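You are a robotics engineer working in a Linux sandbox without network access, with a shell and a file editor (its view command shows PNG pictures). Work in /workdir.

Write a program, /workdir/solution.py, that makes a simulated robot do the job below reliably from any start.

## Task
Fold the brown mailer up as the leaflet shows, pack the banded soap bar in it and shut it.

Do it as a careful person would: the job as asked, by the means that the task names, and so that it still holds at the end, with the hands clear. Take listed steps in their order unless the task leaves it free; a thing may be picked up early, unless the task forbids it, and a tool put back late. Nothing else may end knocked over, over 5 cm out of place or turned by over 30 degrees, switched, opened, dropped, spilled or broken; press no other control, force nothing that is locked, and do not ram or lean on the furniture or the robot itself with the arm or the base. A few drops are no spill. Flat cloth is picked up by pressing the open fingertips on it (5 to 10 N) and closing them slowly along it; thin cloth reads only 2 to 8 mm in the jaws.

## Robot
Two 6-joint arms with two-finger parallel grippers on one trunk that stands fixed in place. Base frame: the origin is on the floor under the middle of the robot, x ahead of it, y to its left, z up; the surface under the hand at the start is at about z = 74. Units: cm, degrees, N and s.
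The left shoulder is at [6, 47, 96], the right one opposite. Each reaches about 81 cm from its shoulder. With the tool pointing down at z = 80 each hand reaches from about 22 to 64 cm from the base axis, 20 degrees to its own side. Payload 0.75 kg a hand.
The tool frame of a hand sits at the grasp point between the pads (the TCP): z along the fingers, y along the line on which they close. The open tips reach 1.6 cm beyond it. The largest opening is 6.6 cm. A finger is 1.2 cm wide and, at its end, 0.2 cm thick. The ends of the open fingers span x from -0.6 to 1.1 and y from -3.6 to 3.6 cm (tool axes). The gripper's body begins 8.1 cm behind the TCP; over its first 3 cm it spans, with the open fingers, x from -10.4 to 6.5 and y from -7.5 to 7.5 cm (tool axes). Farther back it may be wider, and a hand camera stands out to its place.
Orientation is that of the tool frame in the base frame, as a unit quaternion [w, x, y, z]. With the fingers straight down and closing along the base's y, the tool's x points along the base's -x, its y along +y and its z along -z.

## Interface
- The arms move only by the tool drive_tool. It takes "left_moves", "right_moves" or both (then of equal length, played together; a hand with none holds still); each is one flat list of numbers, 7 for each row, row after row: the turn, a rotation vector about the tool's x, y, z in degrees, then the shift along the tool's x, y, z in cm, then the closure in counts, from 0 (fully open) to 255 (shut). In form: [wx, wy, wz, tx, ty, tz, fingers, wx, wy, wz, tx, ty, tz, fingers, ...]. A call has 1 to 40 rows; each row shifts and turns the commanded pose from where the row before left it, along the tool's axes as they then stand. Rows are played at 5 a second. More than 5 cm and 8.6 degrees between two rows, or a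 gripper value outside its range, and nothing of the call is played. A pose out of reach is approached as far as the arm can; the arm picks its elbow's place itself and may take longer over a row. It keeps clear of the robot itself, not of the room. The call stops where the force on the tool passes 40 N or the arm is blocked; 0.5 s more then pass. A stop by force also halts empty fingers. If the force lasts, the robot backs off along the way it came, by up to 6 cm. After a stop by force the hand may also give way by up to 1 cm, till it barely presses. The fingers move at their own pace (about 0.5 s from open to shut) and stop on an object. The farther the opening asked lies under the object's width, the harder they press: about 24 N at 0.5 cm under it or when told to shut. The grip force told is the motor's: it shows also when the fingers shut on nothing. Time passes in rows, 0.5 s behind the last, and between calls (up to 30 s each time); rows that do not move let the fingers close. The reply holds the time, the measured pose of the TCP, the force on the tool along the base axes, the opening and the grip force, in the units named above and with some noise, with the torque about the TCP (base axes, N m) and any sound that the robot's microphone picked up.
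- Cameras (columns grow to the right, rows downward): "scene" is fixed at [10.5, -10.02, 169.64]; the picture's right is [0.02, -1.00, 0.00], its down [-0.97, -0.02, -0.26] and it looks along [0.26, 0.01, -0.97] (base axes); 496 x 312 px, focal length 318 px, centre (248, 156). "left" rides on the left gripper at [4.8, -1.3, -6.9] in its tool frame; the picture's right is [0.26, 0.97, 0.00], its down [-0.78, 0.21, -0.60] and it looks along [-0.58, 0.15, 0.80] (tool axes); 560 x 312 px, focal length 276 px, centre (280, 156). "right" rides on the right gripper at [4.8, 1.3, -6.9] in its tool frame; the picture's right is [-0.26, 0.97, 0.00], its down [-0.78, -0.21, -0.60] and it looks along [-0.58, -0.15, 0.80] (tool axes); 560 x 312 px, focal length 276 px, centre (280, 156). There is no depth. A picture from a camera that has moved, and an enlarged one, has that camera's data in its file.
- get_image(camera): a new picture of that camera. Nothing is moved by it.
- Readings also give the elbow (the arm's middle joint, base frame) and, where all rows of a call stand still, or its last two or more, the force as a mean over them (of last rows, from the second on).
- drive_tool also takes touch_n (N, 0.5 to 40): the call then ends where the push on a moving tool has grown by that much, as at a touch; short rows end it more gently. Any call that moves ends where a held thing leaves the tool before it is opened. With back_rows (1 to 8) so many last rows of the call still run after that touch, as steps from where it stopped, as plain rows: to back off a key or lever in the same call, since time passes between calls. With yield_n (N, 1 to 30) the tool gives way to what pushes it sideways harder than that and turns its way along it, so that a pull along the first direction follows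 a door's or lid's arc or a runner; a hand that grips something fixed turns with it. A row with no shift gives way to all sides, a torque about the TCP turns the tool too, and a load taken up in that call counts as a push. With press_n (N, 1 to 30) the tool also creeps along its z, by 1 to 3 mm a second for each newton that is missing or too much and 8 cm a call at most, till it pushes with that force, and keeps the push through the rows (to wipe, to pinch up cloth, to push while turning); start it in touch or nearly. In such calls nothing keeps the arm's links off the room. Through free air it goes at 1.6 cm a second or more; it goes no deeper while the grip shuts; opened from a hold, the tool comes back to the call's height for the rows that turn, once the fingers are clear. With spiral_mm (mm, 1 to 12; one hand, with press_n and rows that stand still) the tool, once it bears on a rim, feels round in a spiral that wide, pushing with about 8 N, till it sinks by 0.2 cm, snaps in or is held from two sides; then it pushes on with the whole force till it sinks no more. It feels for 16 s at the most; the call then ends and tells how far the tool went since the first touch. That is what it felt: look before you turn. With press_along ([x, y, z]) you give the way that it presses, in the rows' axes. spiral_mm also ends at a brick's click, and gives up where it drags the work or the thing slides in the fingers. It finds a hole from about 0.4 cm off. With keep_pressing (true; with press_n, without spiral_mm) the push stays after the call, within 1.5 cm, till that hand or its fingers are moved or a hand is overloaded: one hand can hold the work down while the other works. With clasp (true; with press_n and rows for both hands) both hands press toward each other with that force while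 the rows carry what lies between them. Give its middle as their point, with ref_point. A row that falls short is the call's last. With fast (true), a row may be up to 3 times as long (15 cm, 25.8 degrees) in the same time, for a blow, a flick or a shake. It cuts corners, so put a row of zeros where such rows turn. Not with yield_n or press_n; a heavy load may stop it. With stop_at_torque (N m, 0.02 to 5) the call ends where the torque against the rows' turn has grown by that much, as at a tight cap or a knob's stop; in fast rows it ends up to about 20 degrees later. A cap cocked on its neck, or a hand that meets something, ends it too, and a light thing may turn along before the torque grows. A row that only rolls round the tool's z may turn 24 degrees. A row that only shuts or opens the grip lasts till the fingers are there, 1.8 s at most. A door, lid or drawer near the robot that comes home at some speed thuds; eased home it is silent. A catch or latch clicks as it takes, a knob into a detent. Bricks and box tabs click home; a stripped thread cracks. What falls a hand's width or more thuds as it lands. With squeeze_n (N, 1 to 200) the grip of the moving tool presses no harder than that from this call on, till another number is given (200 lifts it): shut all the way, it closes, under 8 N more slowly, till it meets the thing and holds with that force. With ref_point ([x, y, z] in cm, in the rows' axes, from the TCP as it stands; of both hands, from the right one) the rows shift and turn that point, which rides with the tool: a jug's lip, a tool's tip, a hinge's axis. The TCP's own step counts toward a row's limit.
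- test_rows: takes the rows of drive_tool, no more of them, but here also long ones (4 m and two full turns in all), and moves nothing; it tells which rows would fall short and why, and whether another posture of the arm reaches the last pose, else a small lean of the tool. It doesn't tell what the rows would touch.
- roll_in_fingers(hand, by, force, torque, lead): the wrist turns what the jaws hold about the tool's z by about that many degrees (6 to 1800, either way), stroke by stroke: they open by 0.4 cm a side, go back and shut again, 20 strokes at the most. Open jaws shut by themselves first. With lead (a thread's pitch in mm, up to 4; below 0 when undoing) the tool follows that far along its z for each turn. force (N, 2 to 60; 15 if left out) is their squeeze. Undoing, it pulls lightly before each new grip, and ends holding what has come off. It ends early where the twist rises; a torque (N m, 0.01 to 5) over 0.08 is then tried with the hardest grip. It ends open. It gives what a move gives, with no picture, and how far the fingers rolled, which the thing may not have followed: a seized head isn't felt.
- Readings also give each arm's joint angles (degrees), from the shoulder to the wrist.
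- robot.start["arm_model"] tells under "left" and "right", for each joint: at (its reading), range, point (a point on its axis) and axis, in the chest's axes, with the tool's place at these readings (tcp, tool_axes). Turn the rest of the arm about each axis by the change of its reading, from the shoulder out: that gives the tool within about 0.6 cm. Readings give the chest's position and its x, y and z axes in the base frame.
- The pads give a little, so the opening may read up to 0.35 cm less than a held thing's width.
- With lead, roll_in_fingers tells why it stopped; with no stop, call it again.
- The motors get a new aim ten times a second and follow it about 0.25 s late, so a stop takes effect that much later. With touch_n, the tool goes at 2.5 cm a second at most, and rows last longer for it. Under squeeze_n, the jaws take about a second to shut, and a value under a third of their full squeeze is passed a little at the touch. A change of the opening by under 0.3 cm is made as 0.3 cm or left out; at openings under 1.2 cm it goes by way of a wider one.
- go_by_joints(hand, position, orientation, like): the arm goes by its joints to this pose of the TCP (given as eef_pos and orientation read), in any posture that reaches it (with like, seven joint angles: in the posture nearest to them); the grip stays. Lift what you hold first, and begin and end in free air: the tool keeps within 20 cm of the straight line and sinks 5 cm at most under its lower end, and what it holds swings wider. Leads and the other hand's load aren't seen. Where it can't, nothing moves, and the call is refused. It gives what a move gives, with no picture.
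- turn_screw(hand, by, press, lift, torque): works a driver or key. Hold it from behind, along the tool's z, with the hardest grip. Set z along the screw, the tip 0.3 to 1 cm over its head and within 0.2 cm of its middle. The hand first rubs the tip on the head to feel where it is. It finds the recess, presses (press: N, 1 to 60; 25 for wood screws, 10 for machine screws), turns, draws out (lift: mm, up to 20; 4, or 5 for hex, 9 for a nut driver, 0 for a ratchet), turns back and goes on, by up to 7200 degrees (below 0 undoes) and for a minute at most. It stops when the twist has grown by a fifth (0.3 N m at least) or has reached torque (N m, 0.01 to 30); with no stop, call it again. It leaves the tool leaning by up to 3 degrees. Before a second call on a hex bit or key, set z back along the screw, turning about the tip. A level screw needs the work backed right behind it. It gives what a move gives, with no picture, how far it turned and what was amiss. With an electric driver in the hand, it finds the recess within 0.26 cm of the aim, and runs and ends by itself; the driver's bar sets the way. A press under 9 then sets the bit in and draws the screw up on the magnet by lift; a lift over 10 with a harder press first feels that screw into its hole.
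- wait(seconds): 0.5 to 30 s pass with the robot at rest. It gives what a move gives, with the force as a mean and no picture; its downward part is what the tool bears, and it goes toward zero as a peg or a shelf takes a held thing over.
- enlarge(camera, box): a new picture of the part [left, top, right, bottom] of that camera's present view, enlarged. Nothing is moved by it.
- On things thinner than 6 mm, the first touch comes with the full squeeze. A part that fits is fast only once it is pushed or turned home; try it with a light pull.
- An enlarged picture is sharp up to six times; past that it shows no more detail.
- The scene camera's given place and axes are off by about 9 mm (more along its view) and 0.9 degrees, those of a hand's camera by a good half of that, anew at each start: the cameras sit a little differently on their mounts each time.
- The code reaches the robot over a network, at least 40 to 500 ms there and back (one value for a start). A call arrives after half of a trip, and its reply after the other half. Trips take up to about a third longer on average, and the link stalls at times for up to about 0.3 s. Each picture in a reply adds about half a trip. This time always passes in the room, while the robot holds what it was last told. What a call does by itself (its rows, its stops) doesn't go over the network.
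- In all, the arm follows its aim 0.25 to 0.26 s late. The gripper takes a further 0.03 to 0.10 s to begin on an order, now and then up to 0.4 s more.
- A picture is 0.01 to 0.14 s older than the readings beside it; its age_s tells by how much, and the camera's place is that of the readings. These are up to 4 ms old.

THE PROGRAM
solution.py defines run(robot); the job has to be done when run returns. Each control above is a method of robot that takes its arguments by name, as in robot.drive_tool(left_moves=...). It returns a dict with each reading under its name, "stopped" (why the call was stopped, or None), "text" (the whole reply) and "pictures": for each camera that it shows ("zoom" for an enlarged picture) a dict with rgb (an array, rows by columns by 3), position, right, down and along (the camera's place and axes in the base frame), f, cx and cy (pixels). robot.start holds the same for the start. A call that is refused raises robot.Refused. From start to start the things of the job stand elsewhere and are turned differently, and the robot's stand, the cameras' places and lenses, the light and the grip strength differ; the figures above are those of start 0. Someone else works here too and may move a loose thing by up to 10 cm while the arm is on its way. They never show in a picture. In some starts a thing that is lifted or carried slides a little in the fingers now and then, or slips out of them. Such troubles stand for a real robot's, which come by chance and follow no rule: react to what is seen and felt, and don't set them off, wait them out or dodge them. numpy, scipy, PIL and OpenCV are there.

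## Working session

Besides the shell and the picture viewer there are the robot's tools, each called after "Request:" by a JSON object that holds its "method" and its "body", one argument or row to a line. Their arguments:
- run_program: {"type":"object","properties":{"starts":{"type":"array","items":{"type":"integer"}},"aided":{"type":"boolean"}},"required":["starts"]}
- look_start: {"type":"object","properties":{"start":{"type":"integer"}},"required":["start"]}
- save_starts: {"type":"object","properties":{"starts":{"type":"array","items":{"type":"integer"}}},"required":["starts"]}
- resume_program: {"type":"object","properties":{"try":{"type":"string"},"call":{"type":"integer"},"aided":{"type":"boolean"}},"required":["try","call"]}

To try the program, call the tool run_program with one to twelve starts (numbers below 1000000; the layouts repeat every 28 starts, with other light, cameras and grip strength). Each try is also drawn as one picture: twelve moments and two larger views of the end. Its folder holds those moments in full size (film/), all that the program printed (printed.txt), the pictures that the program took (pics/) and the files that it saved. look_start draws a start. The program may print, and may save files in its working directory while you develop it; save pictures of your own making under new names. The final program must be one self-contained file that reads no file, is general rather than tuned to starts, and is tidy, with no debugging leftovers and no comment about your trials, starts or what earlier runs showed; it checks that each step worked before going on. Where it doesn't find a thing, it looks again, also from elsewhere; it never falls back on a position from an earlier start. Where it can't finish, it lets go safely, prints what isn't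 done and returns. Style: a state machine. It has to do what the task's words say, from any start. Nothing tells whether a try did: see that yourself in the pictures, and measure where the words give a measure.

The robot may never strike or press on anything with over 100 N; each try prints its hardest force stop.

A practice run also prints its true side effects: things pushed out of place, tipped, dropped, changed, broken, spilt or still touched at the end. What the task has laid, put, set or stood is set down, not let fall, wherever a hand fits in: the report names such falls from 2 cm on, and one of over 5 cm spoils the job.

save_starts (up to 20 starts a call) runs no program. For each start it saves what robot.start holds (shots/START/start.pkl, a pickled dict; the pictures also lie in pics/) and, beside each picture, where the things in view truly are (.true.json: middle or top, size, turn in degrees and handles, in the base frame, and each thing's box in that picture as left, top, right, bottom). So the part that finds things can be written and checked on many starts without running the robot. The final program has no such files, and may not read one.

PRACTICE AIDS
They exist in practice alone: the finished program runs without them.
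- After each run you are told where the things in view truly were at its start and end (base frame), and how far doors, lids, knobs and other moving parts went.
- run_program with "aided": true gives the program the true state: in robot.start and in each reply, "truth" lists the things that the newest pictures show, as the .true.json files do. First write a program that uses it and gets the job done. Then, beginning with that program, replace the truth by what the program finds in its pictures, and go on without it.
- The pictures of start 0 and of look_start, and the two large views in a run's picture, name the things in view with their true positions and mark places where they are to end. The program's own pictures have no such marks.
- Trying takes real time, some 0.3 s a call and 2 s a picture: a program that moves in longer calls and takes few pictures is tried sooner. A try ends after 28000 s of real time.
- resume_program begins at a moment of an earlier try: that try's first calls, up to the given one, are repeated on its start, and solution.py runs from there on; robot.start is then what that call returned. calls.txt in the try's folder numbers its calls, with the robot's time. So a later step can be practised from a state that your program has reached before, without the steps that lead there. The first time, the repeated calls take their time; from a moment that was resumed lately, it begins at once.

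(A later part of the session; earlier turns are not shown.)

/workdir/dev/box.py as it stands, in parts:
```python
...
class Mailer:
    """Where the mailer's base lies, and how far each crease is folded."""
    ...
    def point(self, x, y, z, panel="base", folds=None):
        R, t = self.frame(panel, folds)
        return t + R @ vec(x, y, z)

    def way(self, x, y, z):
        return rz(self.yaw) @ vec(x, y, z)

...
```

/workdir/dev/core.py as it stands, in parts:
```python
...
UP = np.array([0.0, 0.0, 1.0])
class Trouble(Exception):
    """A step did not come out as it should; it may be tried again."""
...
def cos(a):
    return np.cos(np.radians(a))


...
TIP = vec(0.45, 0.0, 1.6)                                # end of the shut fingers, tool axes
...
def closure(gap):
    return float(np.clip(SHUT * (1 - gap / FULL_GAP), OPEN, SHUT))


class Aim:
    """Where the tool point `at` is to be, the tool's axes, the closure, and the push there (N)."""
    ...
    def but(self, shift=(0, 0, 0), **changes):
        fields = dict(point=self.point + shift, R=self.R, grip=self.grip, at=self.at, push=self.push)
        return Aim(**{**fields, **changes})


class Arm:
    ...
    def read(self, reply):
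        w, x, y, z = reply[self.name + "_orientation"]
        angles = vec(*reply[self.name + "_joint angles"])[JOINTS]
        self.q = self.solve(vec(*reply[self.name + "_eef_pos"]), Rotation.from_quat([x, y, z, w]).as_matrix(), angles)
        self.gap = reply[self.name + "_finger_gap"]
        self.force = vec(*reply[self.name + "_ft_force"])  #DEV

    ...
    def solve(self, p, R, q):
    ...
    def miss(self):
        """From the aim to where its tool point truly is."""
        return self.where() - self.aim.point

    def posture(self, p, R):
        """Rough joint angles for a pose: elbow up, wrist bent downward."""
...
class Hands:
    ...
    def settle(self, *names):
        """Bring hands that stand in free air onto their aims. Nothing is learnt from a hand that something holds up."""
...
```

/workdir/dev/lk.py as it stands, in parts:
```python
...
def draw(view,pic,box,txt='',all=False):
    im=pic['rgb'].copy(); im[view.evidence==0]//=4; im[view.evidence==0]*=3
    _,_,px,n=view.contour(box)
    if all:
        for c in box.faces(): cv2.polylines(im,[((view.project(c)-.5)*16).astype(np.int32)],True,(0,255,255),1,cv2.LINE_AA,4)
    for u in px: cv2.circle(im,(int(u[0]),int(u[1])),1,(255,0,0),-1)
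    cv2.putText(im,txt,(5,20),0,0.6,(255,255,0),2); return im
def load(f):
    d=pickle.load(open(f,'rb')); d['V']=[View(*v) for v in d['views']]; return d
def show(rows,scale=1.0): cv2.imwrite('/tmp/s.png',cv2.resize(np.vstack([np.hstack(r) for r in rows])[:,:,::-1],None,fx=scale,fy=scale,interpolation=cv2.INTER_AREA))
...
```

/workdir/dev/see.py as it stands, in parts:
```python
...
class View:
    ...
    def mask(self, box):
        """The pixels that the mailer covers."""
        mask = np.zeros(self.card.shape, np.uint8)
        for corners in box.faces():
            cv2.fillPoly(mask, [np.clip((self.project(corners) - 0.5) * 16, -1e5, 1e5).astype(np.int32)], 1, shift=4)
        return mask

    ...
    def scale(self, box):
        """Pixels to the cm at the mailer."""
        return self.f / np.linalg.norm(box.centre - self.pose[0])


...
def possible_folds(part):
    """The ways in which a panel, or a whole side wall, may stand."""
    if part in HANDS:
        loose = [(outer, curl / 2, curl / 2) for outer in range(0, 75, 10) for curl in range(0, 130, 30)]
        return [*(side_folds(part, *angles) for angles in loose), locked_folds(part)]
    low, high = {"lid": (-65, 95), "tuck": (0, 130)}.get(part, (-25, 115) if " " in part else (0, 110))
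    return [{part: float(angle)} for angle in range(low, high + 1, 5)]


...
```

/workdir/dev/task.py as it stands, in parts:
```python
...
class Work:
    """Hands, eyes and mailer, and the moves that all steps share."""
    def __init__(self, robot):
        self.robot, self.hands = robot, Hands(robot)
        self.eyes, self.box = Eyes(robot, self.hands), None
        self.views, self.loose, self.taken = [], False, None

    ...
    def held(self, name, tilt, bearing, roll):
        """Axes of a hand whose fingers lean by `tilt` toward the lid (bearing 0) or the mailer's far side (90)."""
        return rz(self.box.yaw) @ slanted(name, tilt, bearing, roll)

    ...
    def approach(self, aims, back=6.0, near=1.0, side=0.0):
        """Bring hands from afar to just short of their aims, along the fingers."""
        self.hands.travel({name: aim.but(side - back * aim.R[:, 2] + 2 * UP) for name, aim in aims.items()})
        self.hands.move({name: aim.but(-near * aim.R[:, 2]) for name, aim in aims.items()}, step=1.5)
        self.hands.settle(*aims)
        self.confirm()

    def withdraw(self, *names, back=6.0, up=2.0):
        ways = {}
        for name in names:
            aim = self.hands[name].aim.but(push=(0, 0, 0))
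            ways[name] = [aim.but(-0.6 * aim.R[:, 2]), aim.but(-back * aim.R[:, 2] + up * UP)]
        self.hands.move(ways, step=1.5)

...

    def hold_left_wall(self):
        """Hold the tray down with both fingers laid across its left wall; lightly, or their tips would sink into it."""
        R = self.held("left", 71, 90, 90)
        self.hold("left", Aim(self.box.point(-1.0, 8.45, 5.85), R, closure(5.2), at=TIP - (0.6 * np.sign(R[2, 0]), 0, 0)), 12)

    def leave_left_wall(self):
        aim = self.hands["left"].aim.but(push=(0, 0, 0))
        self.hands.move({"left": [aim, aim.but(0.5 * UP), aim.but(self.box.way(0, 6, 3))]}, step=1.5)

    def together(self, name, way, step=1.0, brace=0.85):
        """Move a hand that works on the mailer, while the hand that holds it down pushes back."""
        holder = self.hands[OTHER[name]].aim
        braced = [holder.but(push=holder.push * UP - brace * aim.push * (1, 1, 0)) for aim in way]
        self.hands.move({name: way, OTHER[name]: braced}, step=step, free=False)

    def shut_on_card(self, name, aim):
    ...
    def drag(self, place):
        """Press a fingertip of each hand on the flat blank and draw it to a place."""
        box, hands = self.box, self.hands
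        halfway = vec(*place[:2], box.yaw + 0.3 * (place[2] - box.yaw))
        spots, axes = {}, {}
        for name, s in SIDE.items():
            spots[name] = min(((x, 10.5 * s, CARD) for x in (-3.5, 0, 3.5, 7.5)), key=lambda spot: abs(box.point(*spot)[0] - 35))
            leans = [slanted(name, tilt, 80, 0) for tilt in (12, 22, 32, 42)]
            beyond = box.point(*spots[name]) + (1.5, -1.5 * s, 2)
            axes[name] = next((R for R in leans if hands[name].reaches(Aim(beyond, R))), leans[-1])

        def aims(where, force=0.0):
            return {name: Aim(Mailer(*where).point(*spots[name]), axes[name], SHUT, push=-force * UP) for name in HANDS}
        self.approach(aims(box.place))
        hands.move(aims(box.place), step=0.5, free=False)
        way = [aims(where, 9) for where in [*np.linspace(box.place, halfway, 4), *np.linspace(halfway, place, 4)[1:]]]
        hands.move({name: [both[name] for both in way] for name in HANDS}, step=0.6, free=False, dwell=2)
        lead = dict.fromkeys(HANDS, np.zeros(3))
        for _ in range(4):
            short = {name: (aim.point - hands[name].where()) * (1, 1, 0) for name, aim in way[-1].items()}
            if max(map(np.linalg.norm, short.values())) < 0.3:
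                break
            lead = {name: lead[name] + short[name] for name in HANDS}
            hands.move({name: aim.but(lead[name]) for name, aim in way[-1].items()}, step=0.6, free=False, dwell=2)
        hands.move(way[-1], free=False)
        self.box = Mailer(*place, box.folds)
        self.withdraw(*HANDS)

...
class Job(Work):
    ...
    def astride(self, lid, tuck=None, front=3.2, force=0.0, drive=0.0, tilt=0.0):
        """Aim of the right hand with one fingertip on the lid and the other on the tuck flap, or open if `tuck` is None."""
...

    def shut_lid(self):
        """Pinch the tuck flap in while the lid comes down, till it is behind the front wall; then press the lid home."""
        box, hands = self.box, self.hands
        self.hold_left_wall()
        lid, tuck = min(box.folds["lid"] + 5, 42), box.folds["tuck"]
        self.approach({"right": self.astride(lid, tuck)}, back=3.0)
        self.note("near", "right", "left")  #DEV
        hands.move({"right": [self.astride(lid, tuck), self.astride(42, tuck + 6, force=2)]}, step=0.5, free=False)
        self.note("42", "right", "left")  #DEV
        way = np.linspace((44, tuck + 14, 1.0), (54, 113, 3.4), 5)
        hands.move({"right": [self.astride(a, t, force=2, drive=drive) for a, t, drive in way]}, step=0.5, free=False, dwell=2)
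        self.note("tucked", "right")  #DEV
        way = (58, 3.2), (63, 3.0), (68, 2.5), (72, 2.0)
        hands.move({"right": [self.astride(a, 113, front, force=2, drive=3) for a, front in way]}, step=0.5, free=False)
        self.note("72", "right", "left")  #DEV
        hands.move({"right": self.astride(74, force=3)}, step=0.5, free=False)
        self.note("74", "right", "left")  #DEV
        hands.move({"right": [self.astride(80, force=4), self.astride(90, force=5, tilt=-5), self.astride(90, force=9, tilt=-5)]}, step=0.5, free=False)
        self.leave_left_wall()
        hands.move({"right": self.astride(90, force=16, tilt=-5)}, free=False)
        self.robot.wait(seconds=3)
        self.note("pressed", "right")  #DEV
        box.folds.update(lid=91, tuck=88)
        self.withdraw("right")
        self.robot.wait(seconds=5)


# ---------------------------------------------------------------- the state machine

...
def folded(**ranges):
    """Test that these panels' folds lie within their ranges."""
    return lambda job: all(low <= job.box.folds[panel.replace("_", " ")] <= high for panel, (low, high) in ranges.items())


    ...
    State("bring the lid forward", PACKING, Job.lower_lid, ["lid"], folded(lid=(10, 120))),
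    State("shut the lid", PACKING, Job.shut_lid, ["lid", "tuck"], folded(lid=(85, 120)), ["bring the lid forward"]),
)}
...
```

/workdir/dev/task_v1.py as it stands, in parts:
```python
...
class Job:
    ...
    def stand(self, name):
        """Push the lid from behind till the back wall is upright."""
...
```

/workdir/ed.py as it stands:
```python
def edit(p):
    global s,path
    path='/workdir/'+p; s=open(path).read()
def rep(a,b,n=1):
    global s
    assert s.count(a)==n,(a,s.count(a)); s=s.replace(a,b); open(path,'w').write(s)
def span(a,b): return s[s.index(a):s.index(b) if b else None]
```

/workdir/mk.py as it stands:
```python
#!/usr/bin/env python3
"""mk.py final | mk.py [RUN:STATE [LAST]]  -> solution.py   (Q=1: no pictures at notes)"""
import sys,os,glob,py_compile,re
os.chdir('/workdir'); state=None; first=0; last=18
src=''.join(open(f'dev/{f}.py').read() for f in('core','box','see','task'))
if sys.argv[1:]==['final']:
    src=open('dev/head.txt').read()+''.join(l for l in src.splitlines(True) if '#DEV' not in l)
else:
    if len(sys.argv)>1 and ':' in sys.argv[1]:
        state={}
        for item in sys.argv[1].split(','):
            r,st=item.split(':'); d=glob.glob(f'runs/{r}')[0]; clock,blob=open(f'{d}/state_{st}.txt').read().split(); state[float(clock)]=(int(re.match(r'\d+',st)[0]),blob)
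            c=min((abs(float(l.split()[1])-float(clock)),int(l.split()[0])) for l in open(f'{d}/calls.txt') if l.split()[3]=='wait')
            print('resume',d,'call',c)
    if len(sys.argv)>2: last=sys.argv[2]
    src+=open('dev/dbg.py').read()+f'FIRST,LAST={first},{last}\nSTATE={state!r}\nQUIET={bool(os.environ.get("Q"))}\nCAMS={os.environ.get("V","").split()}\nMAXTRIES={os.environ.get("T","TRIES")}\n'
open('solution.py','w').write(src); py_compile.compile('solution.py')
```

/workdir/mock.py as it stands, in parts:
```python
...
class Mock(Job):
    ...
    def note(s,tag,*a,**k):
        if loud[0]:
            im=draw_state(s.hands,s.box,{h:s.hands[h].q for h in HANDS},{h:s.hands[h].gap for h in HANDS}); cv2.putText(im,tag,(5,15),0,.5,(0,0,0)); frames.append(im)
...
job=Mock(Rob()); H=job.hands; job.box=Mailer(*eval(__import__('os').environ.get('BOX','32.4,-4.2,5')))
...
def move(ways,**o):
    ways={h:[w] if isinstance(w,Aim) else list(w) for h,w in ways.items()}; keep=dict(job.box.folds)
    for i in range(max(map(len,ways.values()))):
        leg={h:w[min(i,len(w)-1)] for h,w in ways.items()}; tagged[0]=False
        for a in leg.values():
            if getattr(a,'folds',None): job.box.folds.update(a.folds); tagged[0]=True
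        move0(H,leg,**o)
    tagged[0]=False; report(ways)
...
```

View /tmp/s.png

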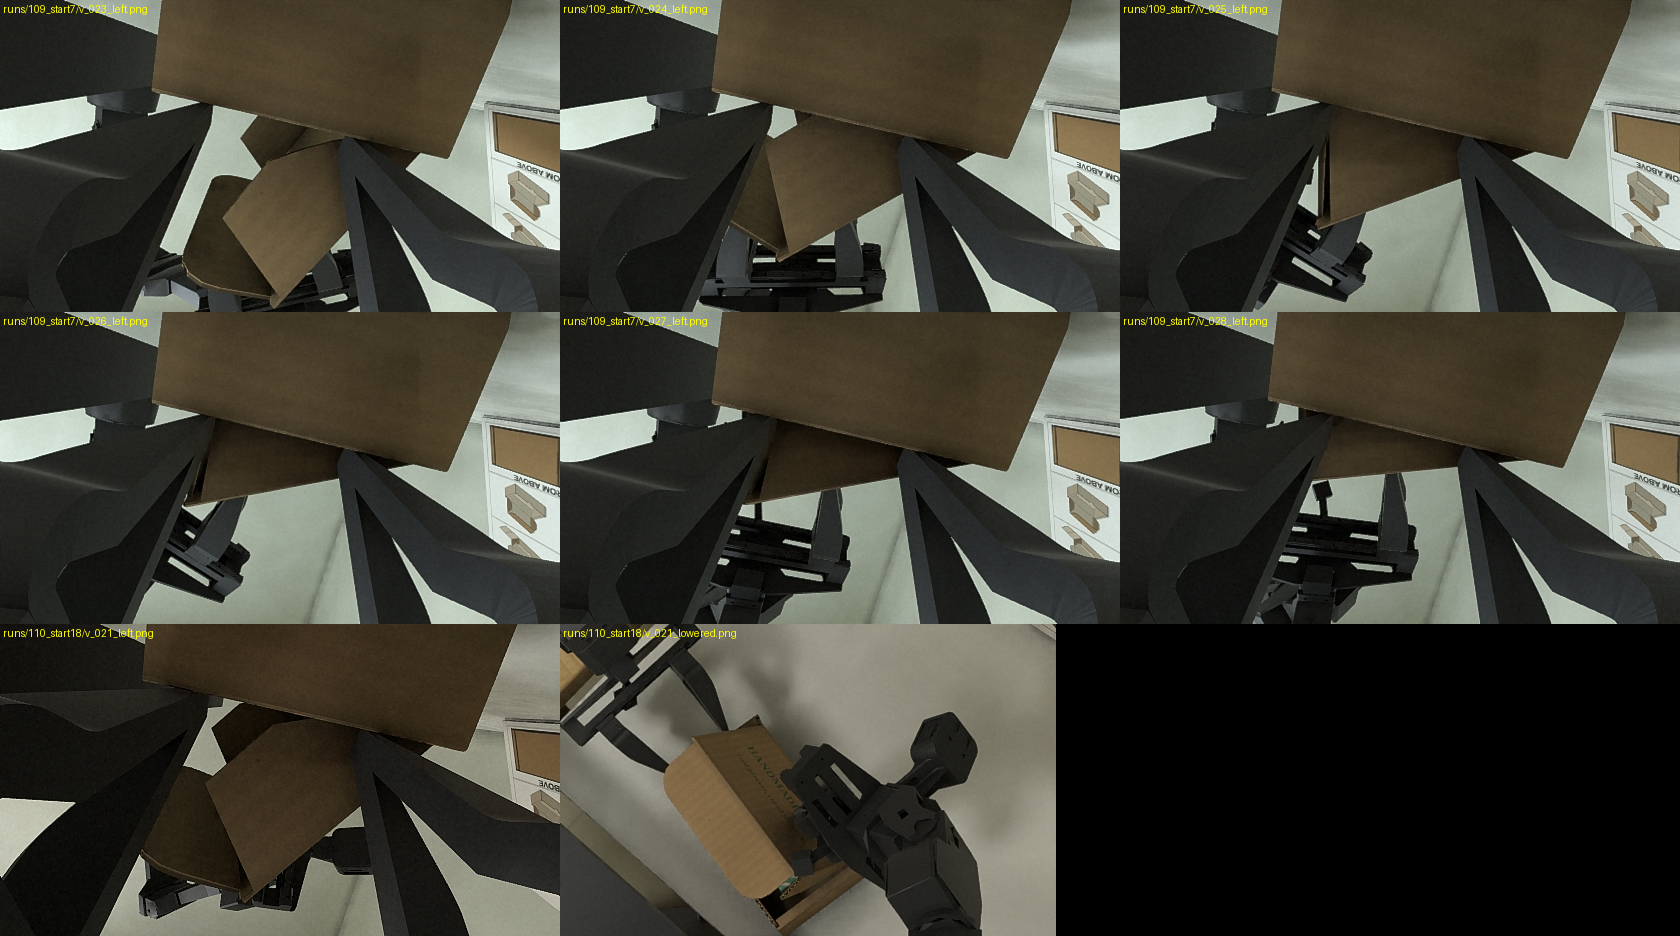

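```bash
cd /workdir && cat dev/coll.py mock.py | cut -c1-220; cat dev/lk.py | cut -c1-250
```

```text
# ---- clearance checks (development)
from scipy.spatial import ConvexHull
import itertools
def _box(x,y,z): return np.array(list(itertools.product(x,y,z)),float)
def hand_parts(name,gap):
    g=gap/2; P={}
    for s in (1,-1):
        P[f'finger{s:+d}']=np.vstack([_box((-.15,1.05),(s*g,s*(g+.2)),(1.6,)),_box((-3.7,2.5),(s*(g+.4),s*(g+2.9)),(-5.3,)),_box((-3,1.5),(s*(g+.4),s*(g+2.6)),(-7.8,))])
    P['rail']=_box((-3,2.5),(-7.5,7.5),(-7.8,-10.6)); P['motor']=_box((-4.4,3.2),(-3.5,3.5),(-9,-21))
    P['dummy']=_box((-11,-4),(-2.4,2.4),(-8.3,-13.3)); c=-1.3*SIDE[name]; P['cam']=_box((2.5,6.5),(c-1.4,c+1.4),(-6.5,-9.7))
    return P
from scipy.optimize import nnls
def hull_dist(A,B):
    D=(A[:,None]-B[None]).reshape(-1,3); lam,_=nnls(np.vstack([D.T,np.full(len(D),1e3)]),np.array([0,0,0,1e3]))
    return float(np.linalg.norm(lam@D/lam.sum()))
def arm_world(arm,q,gap):
    p,R=arm.pose(q); W={k:v@R.T+p for k,v in hand_parts(arm.name,gap).items()}
    _,_,ax,pt=arm.chain(q+arm.offsets); wr=p-20*R[:,2]; el=pt[2]+arm.shift
    u=unit(wr-el); a=ax[2]; b=cross(u,a); W['forearm']=np.array([c+i*2.8*a+j*2.8*b for c in (el,wr+2*u) for i in(1,-1) for j in (1,-1)])
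    return W
ROOM={'beam':_box((-10,17),(-70,70),(76,83.3)),'table':_box((19,80),(-80,23),(70,74)),'leaflet':np.array([(x,y,z) for y in(-20,18) for x,z in((62,74),(72,99),(82,74))],float),
      'wood':_box((18,62),(24,80),(70,75.1)),'guests':_box((25.5,46),(-40,-34.3),(74,79.4))}
def box_world(m):
    return {k:np.array([m.point(x,y,z,k) for x,y in PANELS[k][3] for z in (0,CARD)]) for k in PANELS}
def clearances(H,m,qs,gaps,moving,extra={}):
    W={h:arm_world(H[h],qs[h],gaps[h]) for h in HANDS}; B=box_world(m) if m else {}; out={}
    def test(key,A,C):
        if (A.min(0)-C.max(0)).max()>2.5 or (C.min(0)-A.max(0)).max()>2.5: return
        out[key]=min(out.get(key,9),hull_dist(A,C))
    for h in moving:
        for k,A in W[h].items():
            for n,C in {**ROOM,**extra}.items():
                if n=='table':
                    if not k.startswith('finger'): out[f'{h[0]}.{k}/table']=A[:,2].min()-TABLE
                else: test(f'{h[0]}.{k}/{n}',A,C)
            for n,C in B.items():
                if C[:,2].max()>TABLE+0.5: test(f'{h[0]}.{k}/{n}',A,C)
    for k,A in W['left'].items():
        for n,C in W['right'].items(): test(f'l.{k}/r.{n}',A,C)
    return out
def draw_state(H,m,qs,gaps,extra={},size=420):
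    objs=[(v,(150,150,150)) for k,v in ROOM.items() if k!='table']+[(v,(60,200,60)) for v in extra.values()]+[(v,(60,120,190)) for v in box_world(m).values()]
    for h,c in (('left',(200,60,40)),('right',(40,40,200))): objs+=[(v,c) for v in arm_world(H[h],qs[h],gaps[h]).values()]
    ims=[]; c0=m.centre+[3,0,10]; sc=size/64
    for u,v in (((0,-1,0),(-1,0,0)),((0,-1,0),(0,0,-1)),((1,0,0),(0,0,-1))):
        im=np.full((size,size,3),255,np.uint8); Mx=np.array([u,v],float).T
        if v[2]: cv2.line(im,(0,int(size/2+10*sc)),(size,int(size/2+10*sc)),(0,0,0),1)
        for A,c in objs: cv2.polylines(im,[cv2.convexHull(((A-c0)@Mx*sc+size/2).astype(np.int32))],True,c,1,cv2.LINE_AA)
        ims.append(im if not v[2] else im[int(size*.2):int(size*.7)])
    return np.hstack([ims[0],np.vstack(ims[1:])[:size]])
#!/usr/bin/env python3
"""mock.py stages [first stage to report] [dx dy dyaw]: reach and clearances without the simulator"""
import sys,pickle,inspect
exec(''.join(open(f'/workdir/dev/{f}.py').read() for f in('core','box','see','task','coll')))
np.set_printoptions(precision=0,suppress=True,linewidth=200)
which=eval(sys.argv[1]); off=vec(*([float(v) for v in sys.argv[2:5]] or [0,0,0]))
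STRICT=bool(__import__('os').environ.get('STRICT'))
ROOMONLY=__import__('os').environ.get('ROOMONLY'); SKIP=__import__('os').environ.get('SKIP','soap').split(','); ONLY=__import__('os').environ.get('ONLY')
class Rob:
    wait=lambda s,**k:None
    start=pickle.load(open('/workdir/shots/5/start.pkl','rb'))
SO=Soap(vec(*eval(__import__('os').environ.get('SOAP','46,-27')),74),eval(__import__('os').environ.get('SYAW','14')),SOAP,0); soap_in_place=lambda *a:True; find_soap=lambda v:SO; soap_inside=lambda *a:False; Eyes.hand_vi
frames=[]; loud=[False]; touched=[]
class Mock(Job):
    def look(s,*a,**k): s.park()
    def confirm(s): pass
    def carry_soap(s,soap,way,**o): s.hands.move({'right':way},**o)
    def shut_on_card(s,name,aim): s.hands.move({name:aim},free=False)
    def sight_soap(s):
        s.hands.travel({'right':s.eyes.stance('right',(8,45,0),SO.centre+2*UP,27)}); return SO
    def snap(s,*a,**k): s.note(a[0] if a else "")
    def say(s,*a): pass
    def note(s,tag,*a,**k):
        if loud[0]:
            im=draw_state(s.hands,s.box,{h:s.hands[h].q for h in HANDS},{h:s.hands[h].gap for h in HANDS}); cv2.putText(im,tag,(5,15),0,.5,(0,0,0)); frames.append(im)
    def on(s,panel,folds,*a,**k):
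        r=Job.on(s,panel,folds,*a,**k); r.folds=folds; touched.clear(); touched.append(panel); return r
job=Mock(Rob()); H=job.hands; job.box=Mailer(*eval(__import__('os').environ.get('BOX','32.4,-4.2,5')))
move0=Hands.move
def follow_(rows,last,free,dwell,**o):
    worst={}; q5=[]; n=len(next(iter(rows.values())))
    for i in range(n):
        for h,tr in rows.items(): a=H[h]; a.q=a.goal=tr[i][0]; a.gap=max(FULL_GAP*(1-tr[i][3]/255),0.6*(o.get('dwell',0)==5 or dwell==5)); q5.append(a.q)
        if loud[0] and (i%2==0 or i==n-1) and (not tagged[0] or i==n-1):
            for k,v in clearances(H,job.box,{h:H[h].q for h in HANDS},{h:H[h].gap for h in HANDS},list(rows),getattr(job,'extra',{})).items(): worst[k]=min(worst.get(k,9),v)
    for h in rows: H[h].aim=last[h]
    H.clicks+=1
    acc[0]+=n; acc[1]+=q5
    for k,v in worst.items(): acc[2][k]=min(acc[2].get(k,9),v)
H._follow=follow_; H.reply={'text':''}; tagged=[False]; acc=[0,[],{}]
def report(names,STRICT=STRICT):
    q=np.array(acc[1]); bad={k:v for k,v in acc[2].items() if not('finger' in k and (k.split('/')[1] in touched or v==0 or v<1e-3) and '/r.' not in k and not STRICT) and v<(0.25 if 'finger' in k and '/r.' not in k and ST
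    warn=' '.join(f'q{j+1}={q[:,j].min():.0f}..{q[:,j].max():.0f}' for j,(lo,hi) in {1:(-50,64),2:(38,160),3:(-160,160),4:(14,120),5:(-165,165)}.items() if q[:,j].min()<lo or q[:,j].max()>hi)
    if loud[0] and (bad or warn) and (not ONLY or STRICT==2):
        st=[f for f in inspect.stack()[2:] if f.function not in('<module>',)]
        print(' ','<'.join(f'{f.function}:{f.lineno-L0}' for f in st[:2]),''.join(n[0] for n in names),warn,' '.join(f'{k}={v:.1f}' for k,v in sorted(bad.items(),key=lambda t:t[1])[:7]))
    acc[1]=[]; acc[2]={}
L0=sum(open(f'/workdir/dev/{f}.py').read().count('\n') for f in('core','box','see'))
def move(ways,**o):
    ways={h:[w] if isinstance(w,Aim) else list(w) for h,w in ways.items()}; keep=dict(job.box.folds)
    for i in range(max(map(len,ways.values()))):
        leg={h:w[min(i,len(w)-1)] for h,w in ways.items()}; tagged[0]=False
        for a in leg.values():
            if getattr(a,'folds',None): job.box.folds.update(a.folds); tagged[0]=True
        move0(H,leg,**o)
    tagged[0]=False; report(ways)
def travel(ways): Hands.travel(H,ways); report(ways,2)
H.move=move; H.travel=travel
job.extra={'soap':_box((25,52),(-38,-20.5),(74,77))}
job.park(); SH=float(__import__('os').environ.get('SH',0)); job.eyes.edge=EDGE+SH
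for k in('wood','guests'): ROOM[k][:,1]+=SH
job.extra['soap'][:,1]+=min(SH,0); job.box.centre[1]+=SH; SO.centre[1]+=SH*.8
for i,st in enumerate(list(STATES.values())[1:],1):
    loud[0]=i in which
    if i>max(which): break
    if loud[0]: print(i,st.task)
    try:
        if i==1: job.bring_to(job.site(st.place))
        pl=job.site(TURNED if st.place is None else st.place)
        job.box=Mailer(*(pl+off*loud[0]),job.box.folds); keep=dict(job.box.folds)
        st.act(job)
        job.box.folds.update({k:v for k,v in {**{3:dict(front=76),4:dict(lid=4),5:dict(front=68,back=80),6:dict(front=68,back=83),7:dict(front=74),8:dict(lid=4),10:dict(lid=4),11:dict(lid=-43)},**eval(__import__('os').en
        job.park(LOW if i==18 else WATCH)

    except Trouble as e:
        import traceback; print('TROUBLE',i,e,[f'{f.name}:{f.lineno-L0}' for f in traceback.extract_tb(e.__traceback__) if f.lineno>L0]); break
print('rows',acc[0])
import pickle,time,sys,glob
exec(''.join(open(f'/workdir/dev/{f}.py').read() for f in('core','box','see')))
np.set_printoptions(precision=2,suppress=True,linewidth=200)
def draw(view,pic,box,txt='',all=False):
    im=pic['rgb'].copy(); im[view.evidence==0]//=4; im[view.evidence==0]*=3
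    _,_,px,n=view.contour(box)
    if all:
        for c in box.faces(): cv2.polylines(im,[((view.project(c)-.5)*16).astype(np.int32)],True,(0,255,255),1,cv2.LINE_AA,4)
    for u in px: cv2.circle(im,(int(u[0]),int(u[1])),1,(255,0,0),-1)
    cv2.putText(im,txt,(5,20),0,0.6,(255,255,0),2); return im
def load(f):
    d=pickle.load(open(f,'rb')); d['V']=[View(*v) for v in d['views']]; return d
def show(rows,scale=1.0): cv2.imwrite('/tmp/s.png',cv2.resize(np.vstack([np.hstack(r) for r in rows])[:,:,::-1],None,fx=scale,fy=scale,interpolation=cv2.INTER_AREA))
def fl(f): return ' '.join(f'{k if " " not in k else "".join(w[0] for w in k.split())}={v:.0f}' for k,v in f.items() if abs(v)>1.5)
```

```bash
cd /workdir && cat > /tmp/c.py <<'E'
exec(open('/workdir/dev/lk.py').read())
import os
fs=[sorted(glob.glob(d+'/look_*.pkl'))[-1] for d in sorted(glob.glob('/workdir/runs/106_*')+glob.glob('/workdir/runs/109_*')+glob.glob('/workdir/runs/102_*'))]+['/workdir/runs/106_start21/look_023.pkl']
rows=[]
for f in fs:
    d=load(f); pl,fo=d['seen']; tr=d['true'][1]
    if 'tuck' not in d['parts']: continue
    box=Mailer(*pl,{**fo,'left wing':95,'right wing':95})
    def merit(folds):
        trial=Mailer(*box.place,{**box.folds,**folds}); return [v.evidence[v.mask(trial)>0].sum()/v.scale(box)**2 for v in d['V']]
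    A=(61,66,71,76,81,86,91)
    M=np.array([merit({'lid':a,'tuck':np.interp(a,(60,72,91),(113,101,88))}) for a in A])
    print(f[14:],'true',tr.get('lid'),tr.get('tuck'),(M-M[-1]).sum(1).round(1),'|',(M[-2]-M[-1]).round(1),(M[-3]-M[-1]).round(1))
    if any(k in f for k in('109_','start11','start25')): rows.append([draw(v,r[0],Mailer(*box.place,{**box.folds,'lid':91,'tuck':88})) [:312,:496] for v,r in zip(d['V'],d['views'])])
show(rows)
E
python3 /tmp/c.py
```

```text
102_start0/look_058.pkl true None None [-7.9 -6.  -5.3 -5.  -3.4 -0.7  0. ] | [-0.7  0.   0. ] [-3.3  0.  -0.2]
102_start10/look_057.pkl true None None [-8.5 -6.8 -5.4 -4.2 -2.9 -1.4  0. ] | [-1.4  0.   0. ] [-2.9  0.   0. ]
102_start13/look_056.pkl true None None [-8.1 -6.7 -5.6 -4.7 -3.6 -1.8  0. ] | [-1.8  0.   0. ] [-3.6  0.   0. ]
102_start14/look_059.pkl true None None [-10.3  -7.5  -5.8  -4.4  -3.2  -1.4   0. ] | [-1.4  0.   0. ] [-3.2  0.   0. ]
102_start16/look_057.pkl true None None [-6.1 -4.9 -3.7 -2.3 -1.8 -0.7  0. ] | [-0.7  0.   0. ] [-1.8  0.   0. ]
102_start17/look_054.pkl true None None [-8.4 -6.6 -5.8 -4.8 -3.7 -1.8  0. ] | [-1.7  0.  -0.1] [-3.6  0.  -0.1]
102_start2/look_058.pkl true None None [-11.8  -8.6  -6.2  -3.5  -2.3  -1.    0. ] | [-1.  0.  0.] [-2.  -0.2  0. ]
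102_start9/look_053.pkl true None None [-9.3 -8.2 -6.8 -6.2 -4.2 -1.4  0. ] | [-2.   0.   0.6] [-4.8  0.   0.6]
106_start11/look_032.pkl true 91.5 88.0 [-6.9 -6.1 -5.1 -4.4 -3.3 -1.4  0. ] | [-1.4  0.   0. ] [-3.2 -0.1  0. ]
106_start12/look_029.pkl true None None [-9.9 -8.  -6.6 -5.  -3.6 -1.4  0. ] | [-1.4  0.   0. ] [-3.6  0.   0. ]
106_start18/look_027.pkl true 91.4 88.2 [-11.9  -9.2  -7.4  -7.1  -5.   -2.5   0. ] | [-2.5 -0.1  0. ] [-4.2 -0.7  0. ]
106_start19/look_022.pkl true 91.4 88.2 [-8.5 -7.6 -5.4 -4.3 -3.6 -1.3  0. ] | [-1.3  0.   0. ] [-3.6  0.   0. ]
106_start20/look_022.pkl true None None [-8.6 -5.8 -4.9 -4.8 -3.2 -1.1  0. ] | [-1. -0.  0.] [-2.5 -0.7  0. ]
106_start22/look_021.pkl true None None [-24.5 -19.5 -15.2 -10.8  -6.6  -2.1   0. ] | [-2.1 -0.1  0. ] [-5.  -0.1 -1.5]
106_start23/look_021.pkl true None None [-11.6  -9.1  -7.6  -7.3  -5.6  -2.1   0. ] | [-1.9 -0.2  0. ] [-4.5 -1.1  0. ]
106_start25/look_025.pkl true None None [-7.8 -6.3 -4.6 -3.7 -2.9 -1.3  0. ] | [-1.3  0.   0. ] [-2.9  0.  -0. ]
106_start26/look_027.pkl true None None [-9.2 -7.6 -6.2 -5.2 -3.6 -1.3  0. ] | [-1.3  0.   0. ] [-3.5 -0.1  0. ]
106_start7/look_024.pkl true 70.2 101.5 [-9.8  0.2  9.2 10.9  4.9  0.1  0. ] | [0.1 0.  0. ] [3.4 1.6 0. ]
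109_start7/look_029.pkl true 72.1 101.1 [-14.5  -5.6   3.9   9.6   4.8   0.5   0. ] | [0.5 0.  0. ] [3.3 1.5 0. ]
106_start21/look_023.pkl true None None [-8.8 -6.3 -4.2 -2.6 -1.1 -0.2  0. ] | [-0.3  0.1  0. ] [-1.2  0.1  0. ]
```

View /tmp/s.png

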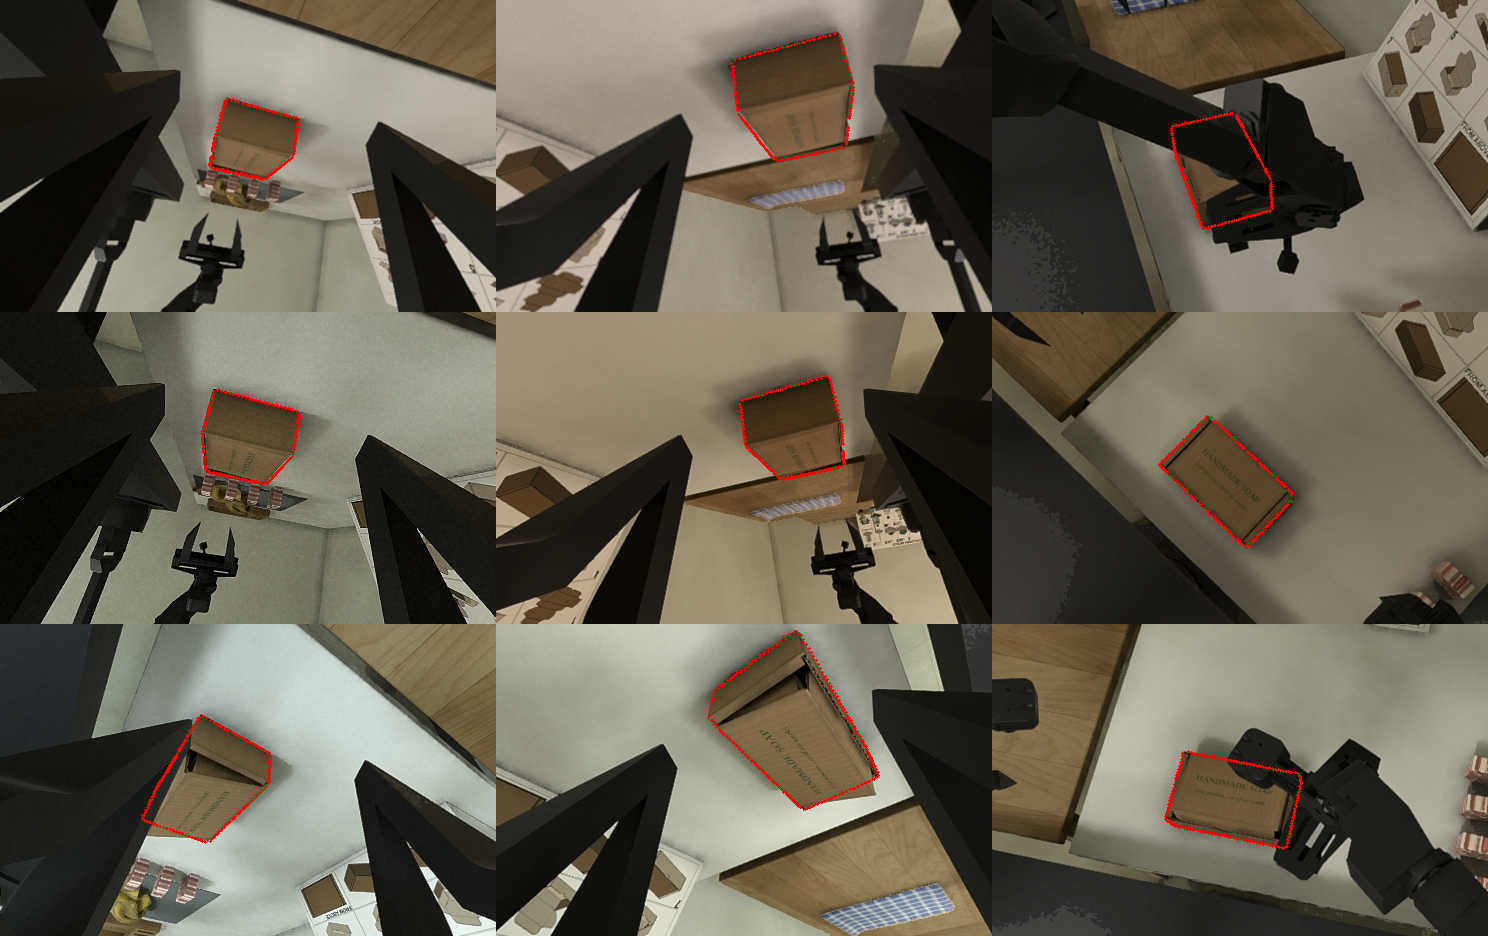

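```bash
cd /workdir && python3 - <<'E'
exec(open('/workdir/ed.py').read())
edit('dev/see.py')
rep('''    """The ways in which a panel, or a whole side wall, may stand."""
''','''    """The ways in which a panel, a whole side wall, or the lid with its tuck flap may stand."""
    if part == "closure":
        tucked = [(lid, np.interp(lid, (60, 72, 91), (113, 101, 88))) for lid in np.arange(61.0, 92, 5)]
        return [{"lid": lid, "tuck": tuck} for lid, tuck in tucked + [(lid, 70.0) for lid in np.arange(-60.0, 86, 5)]]
''')
edit('dev/task.py')
rep(span('    def hold_left_wall(self):','    def leave_left_wall'),'''    def hold_left_wall(self):
        """Nudge the tray into line with both fingertips, then hold it down by its left wall, just clear of the lid."""
        hands, R = self.hands, self.held("left", 72, 90, 90)

        def aim(y, z):
            return Aim(self.box.point(-1.0, y, z), R, closure(5.2), at=TIP - (0.6 * np.sign(R[2, 0]), 0, 0))
        wall, nudge = 9.13, 0.6
        self.approach({"left": aim(wall + 0.8, 5.3)}, near=0.0)
        hands.move({"left": aim(wall - nudge, 5.3)}, step=0.4, free=False, dwell=2)
        self.box.centre += self.box.way(0, hands["left"].miss() @ self.box.way(0, 1, 0) - nudge, 0)
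        hands.move({"left": [aim(wall + 0.4, 5.3), aim(wall + 0.4, 6.4), aim(8.62, 6.4)]}, step=0.8)
        hands.settle("left")
        hands.move({"left": [aim(8.62, 5.8), aim(8.62, 5.8).but(push=-12 * UP)]}, step=0.5, free=False)

''')
rep('''        box, hands = self.box, self.hands
        self.hold_left_wall()
        lid, tuck = min(box.folds["lid"] + 5, 42), box.folds["tuck"]''','''XXX''')
rep(span('    def shut_lid(self):','# ---------------------------------------------------------------- the state machine'),'''    def bear_on_lid(self, way, leeway):
        self.hands.move({"right": way}, step=0.5, free=False, dwell=2)
        self.note("bear", "right", "left")  #DEV
        if np.linalg.norm(self.hands["right"].miss()) > leeway:
            raise Trouble("the lid does not come down")

    def tuck_in(self):
        """Pinch the tuck flap in while the lid comes down, till it is behind the front wall."""
        self.hold_left_wall()
        lid, tuck = min(self.box.folds["lid"] + 5, 50), min(self.box.folds["tuck"], 90)
        self.approach({"right": self.astride(lid, tuck)}, back=3.0)
        self.bear_on_lid([self.astride(lid, tuck), self.astride(max(lid, 42), tuck + 6, force=2)], 2.0)
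        pinch = np.linspace((max(lid, 44), tuck + 14, 1.0), (54, 113, 3.4), 5)
        self.bear_on_lid([self.astride(a, t, force=2, drive=drive) for a, t, drive in pinch], 2.0)
        down = [self.astride(a, 113, front, force=2, drive=3) for a, front in ((58, 3.2), (63, 3.0), (68, 2.5), (72, 2.0))]
        self.bear_on_lid([*down, self.astride(74, force=3)], 2.5)
        self.leave_left_wall()

    def shut_lid(self):
        """Tuck the flap in, unless it is in, and press the lid home."""
        lid, self.pressed = self.box.folds["lid"], False
        if lid < 60 or self.box.folds["tuck"] < 80:
            self.tuck_in()
        else:
            self.approach({"right": self.astride(min(lid - 6, 78))})
        self.bear_on_lid([self.astride(80, force=4), self.astride(90, force=5, tilt=-5), self.astride(90, force=16, tilt=-5)], 2.0)
        self.robot.wait(seconds=3)
        self.pressed = self.hands["right"].miss()[2] < 0.6
        self.box.folds.update(lid=91, tuck=88)
        self.withdraw("right")
        self.robot.wait(seconds=5)


''')
rep('self.views, self.loose, self.taken = [], False, None','self.views, self.loose, self.taken, self.pressed = [], False, None, False')
rep('''Job.shut_lid, ["lid", "tuck"], folded(lid=(85, 120)), ["bring the lid forward"]),''','''Job.shut_lid, ["closure"], lambda job: job.pressed and job.box.folds["lid"] > 86, ["bring the lid forward"]),''')
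rep('''        box, hands = self.box, self.hands

        def aim(lid, force=0.0):
            R = self.held("right", np.interp(lid, (-40, 50), (55, 40))''','''        box, hands = self.box, self.hands

        def aim(lid, force=0.0):
            R = self.held("right", np.interp(lid, (-40, 50), (55, 40))''')
E
./mock.py "[17,18]"; SH=-4.5 ./mock.py "[17,18]" 1.5 2 6;  ./mock.py "[17,18]" -1.5 -2 -6;  SH=5 ./mock.py "[17,18]" -1.5 2 6
```

```text
17 bring the lid forward
  approach:57<hold_left_wall:89 l q6=-166..-164 
  hold_left_wall:90<lower_lid:707 l q6=-165..-165 l.finger+1/left inner=0.1 l.finger-1/left inner=0.1
  hold_left_wall:94<lower_lid:707 l  l.finger-1/left outer=0.1 l.finger+1/left outer=0.1
  leave_left_wall:98<lower_lid:717 l  l.finger-1/left outer=0.1 l.finger+1/left outer=0.1
18 shut the lid
  approach:57<hold_left_wall:89 l q6=-166..-164 
  hold_left_wall:90<tuck_in:736 l q6=-165..-165 l.finger+1/left inner=0.1 l.finger-1/left inner=0.1
  hold_left_wall:94<tuck_in:736 l  l.finger-1/left outer=0.1 l.finger+1/left outer=0.1
  bear_on_lid:729<tuck_in:741 r  r.cam/tuck=0.6
  bear_on_lid:729<tuck_in:743 r  r.rail/tuck=0.9 r.rail/lid=1.0
  leave_left_wall:98<tuck_in:744 l  l.finger-1/left outer=0.1 l.finger+1/left outer=0.1
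  bear_on_lid:729<shut_lid:753 r  r.motor/tuck=0.0 r.rail/lid=0.0 r.rail/tuck=0.0 r.cam/tuck=0.9
rows 2478
17 bring the lid forward
  approach:56<hold_left_wall:89 l q6=-166..-29 
  approach:57<hold_left_wall:89 l q6=-168..-167 
  hold_left_wall:90<lower_lid:707 l q6=-168..-167 l.finger+1/left inner=0.1 l.finger-1/left inner=0.1
  hold_left_wall:92<lower_lid:707 l q6=-167..-165 
  hold_left_wall:94<lower_lid:707 l q6=-166..-165 l.finger-1/left outer=0.1 l.finger+1/left outer=0.1
  leave_left_wall:98<lower_lid:717 l q6=-166..-165 l.finger-1/left outer=0.1 l.finger+1/left outer=0.1
18 shut the lid
  approach:56<hold_left_wall:89 l q6=-166..-29 
  approach:57<hold_left_wall:89 l q6=-168..-167 
  hold_left_wall:90<tuck_in:736 l q6=-168..-167 l.finger+1/left inner=0.1 l.finger-1/left inner=0.1
  hold_left_wall:92<tuck_in:736 l q6=-167..-165 
  hold_left_wall:94<tuck_in:736 l q6=-166..-165 l.finger-1/left outer=0.1 l.finger+1/left outer=0.1
  bear_on_lid:729<tuck_in:741 r  r.cam/tuck=0.6
  bear_on_lid:729<tuck_in:743 r  r.rail/tuck=0.9 r.rail/lid=1.0
  leave_left_wall:98<tuck_in:744 l q6=-166..-165 l.finger-1/left outer=0.1 l.finger+1/left outer=0.1
  bear_on_lid:729<shut_lid:753 r  r.rail/tuck=0.0 r.motor/tuck=0.0 r.rail/lid=0.0 r.cam/tuck=0.9
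rows 2479
17 bring the lid forward
  hold_left_wall:90<lower_lid:707 l  l.finger+1/left inner=0.1 l.finger-1/left inner=0.1
  hold_left_wall:94<lower_lid:707 l  l.finger-1/left outer=0.1 l.finger+1/left outer=0.1
  leave_left_wall:98<lower_lid:717 l  l.finger-1/left outer=0.1 l.finger+1/left outer=0.1
18 shut the lid
  hold_left_wall:90<tuck_in:736 l  l.finger+1/left inner=0.1 l.finger-1/left inner=0.1
  hold_left_wall:94<tuck_in:736 l  l.finger-1/left outer=0.1 l.finger+1/left outer=0.1
  bear_on_lid:729<tuck_in:741 r  r.cam/tuck=0.6
  bear_on_lid:729<tuck_in:743 r  r.rail/tuck=0.9 r.rail/lid=1.0
  leave_left_wall:98<tuck_in:744 l  l.finger-1/left outer=0.1 l.finger+1/left outer=0.1
  bear_on_lid:729<shut_lid:753 r  r.rail/lid=0.0 r.rail/tuck=0.0 r.motor/tuck=0.0 r.cam/tuck=0.9
rows 2475
17 bring the lid forward
TROUBLE 17 the left hand does not reach [28. 19. 85.] ['lower_lid:707', 'hold_left_wall:89', 'approach:56']
rows 2241
```

```bash
cd /workdir && cat > /tmp/h.py <<'E'
import sys,pickle
exec(''.join(open(f'/workdir/dev/{f}.py').read() for f in('core','box','see','task')))
np.set_printoptions(precision=0,suppress=True,linewidth=200)
class Rob: start=pickle.load(open('/workdir/shots/5/start.pkl','rb'))
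w=Work(Rob()); arm=w.hands['left']; print(arm.limits)
for pl in [(32.3,-2,0),(32.3,0,0),(32.3,-7.6,0),(30.8,2,6),(30.8,2,-6),(34,2,6),(34,-9,6),(27,-2,-10),(25,-1,-7),(30,-4,-25),(30,-2,15),(38,-2,0)]:
    w.box=Mailer(*pl); out=[]
    for tilt in (60,66,72,78):
        R=w.held('left',tilt,90,90)
        a=Aim(w.box.point(-1,8.6,5.8),R); b=a.but(-6*R[:,2]+2*UP)
        out.append(' '.join(str(arm.solve(c.tcp,R,arm.posture(c.tcp,R))[[2,4,5]]) for c in (a,b)))
    print(pl,' | '.join(out))
E
python3 /tmp/h.py
```

```text
[[-175.  175.]
 [-104.   70.]
 [   2.  178.]
 [-175.  175.]
 [-105.  126.]
 [-175.  175.]]
(32.3, -2, 0) [ 123.   46. -154.] [ 131.   48. -147.] | [ 124.   54. -160.] [ 132.   56. -156.] | [ 124.   62. -165.] [ 133.   64. -163.] | [ 123.   70. -169.] [ 132.   72. -168.]
(32.3, 0, 0) [ 126.   48. -156.] [ 133.   50. -148.] | [ 127.   56. -162.] [ 135.   57. -157.] | [ 127.   64. -166.] [ 135.   65. -164.] | [ 126.   72. -170.] [ 134.   73. -169.]
(32.3, -7.6, 0) [ 114.   41. -149.] [ 124.   43. -143.] | [ 115.   49. -156.] [ 125.   51. -153.] | [ 116.   57. -161.] [ 126.   59. -160.] | [ 115.   65. -165.] [ 126.   68. -165.]
(30.8, 2, 6) [ 136.   49. -165.] [ 144.   48. -157.] | [ 136.   58. -170.] [ 145.   58. -165.] | [ 136.   67. -174.] [ 146.   67. -172.] | [ 136.   76. -178.] [ 145.   77. -178.]
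(30.8, 2, -6) [ 126.   52. -154.] [ 132.   55. -146.] | [ 127.   59. -160.] [ 132.   61. -154.] | [ 126.   66. -165.] [ 132.   68. -161.] | [ 125.   73. -168.] [ 131.   75. -166.]
(34, 2, 6) [ 130.   48. -160.] [ 138.   48. -152.] | [ 131.   56. -166.] [ 140.   57. -161.] | [ 131.   65. -170.] [ 140.   66. -168.] | [ 130.   73. -174.] [ 139.   75. -173.]
(34, -9, 6) [ 113.   37. -152.] [ 124.   38. -147.] | [ 114.   45. -159.] [ 126.   47. -156.] | [ 115.   54. -163.] [ 127.   56. -163.] | [ 115.   62. -167.] [ 127.   66. -168.]
(27, -2, -10) [ 124.   50. -153.] [ 130.   53. -145.] | [ 124.   57. -159.] [ 131.   59. -154.] | [ 124.   64. -164.] [ 131.   67. -160.] | [ 123.   72. -167.] [ 130.   74. -166.]
(25, -1, -7) [ 131.   50. -160.] [ 138.   51. -151.] | [ 132.   58. -165.] [ 139.   59. -160.] | [ 131.   66. -170.] [ 139.   67. -167.] | [ 131.   74. -173.] [ 139.   75. -172.]
(30, -4, -25) [  99.   60. -135.] [ 102.   65. -131.] | [  99.   65. -140.] [ 102.   70. -136.] | [  99.   70. -144.] [ 102.   75. -141.] | [  97.   75. -148.] [ 101.   80. -145.]
(30, -2, 15) [ 135.   44. -172.] [ 146.   41. -167.] | [ 136.   55. -175.] [ 148.   54. -173.] | [ 136.   65. -177.] [ 149.   67. -177.] | [ 136.   75. -179.] [149.  79. 179.]
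(38, -2, 0) [ 113.   47. -145.] [ 120.   50. -139.] | [ 113.   53. -151.] [ 121.   56. -148.] | [ 114.   60. -157.] [ 122.   63. -154.] | [ 113.   67. -161.] [ 121.   70. -160.]
```

```bash
cd /workdir && python3 - <<'E'
exec(open('/workdir/ed.py').read())
edit('dev/task.py')
rep('def hold_left_wall(self):','def hold_left_wall(self, tilt=72):')
rep('hands, R = self.hands, self.held("left", 72, 90, 90)','hands, R = self.hands, self.held("left", tilt, 90, 90)')
rep('wall, nudge = 9.13, 0.6','wall, nudge = 8.97 + 0.5 * cos(tilt), 0.6')
rep('''                self.hold_left_wall()
                self.slide''','''                self.hold_left_wall(tilt=60)
                self.slide''')
E
V=left T=3 ./mk.py 106_start7:17,106_start18:17,106_start21:17 18
```

```text
resume runs/106_start7 call (0.0, 555)
resume runs/106_start18 call (0.0, 571)
resume runs/106_start21 call (0.0, 547)
```

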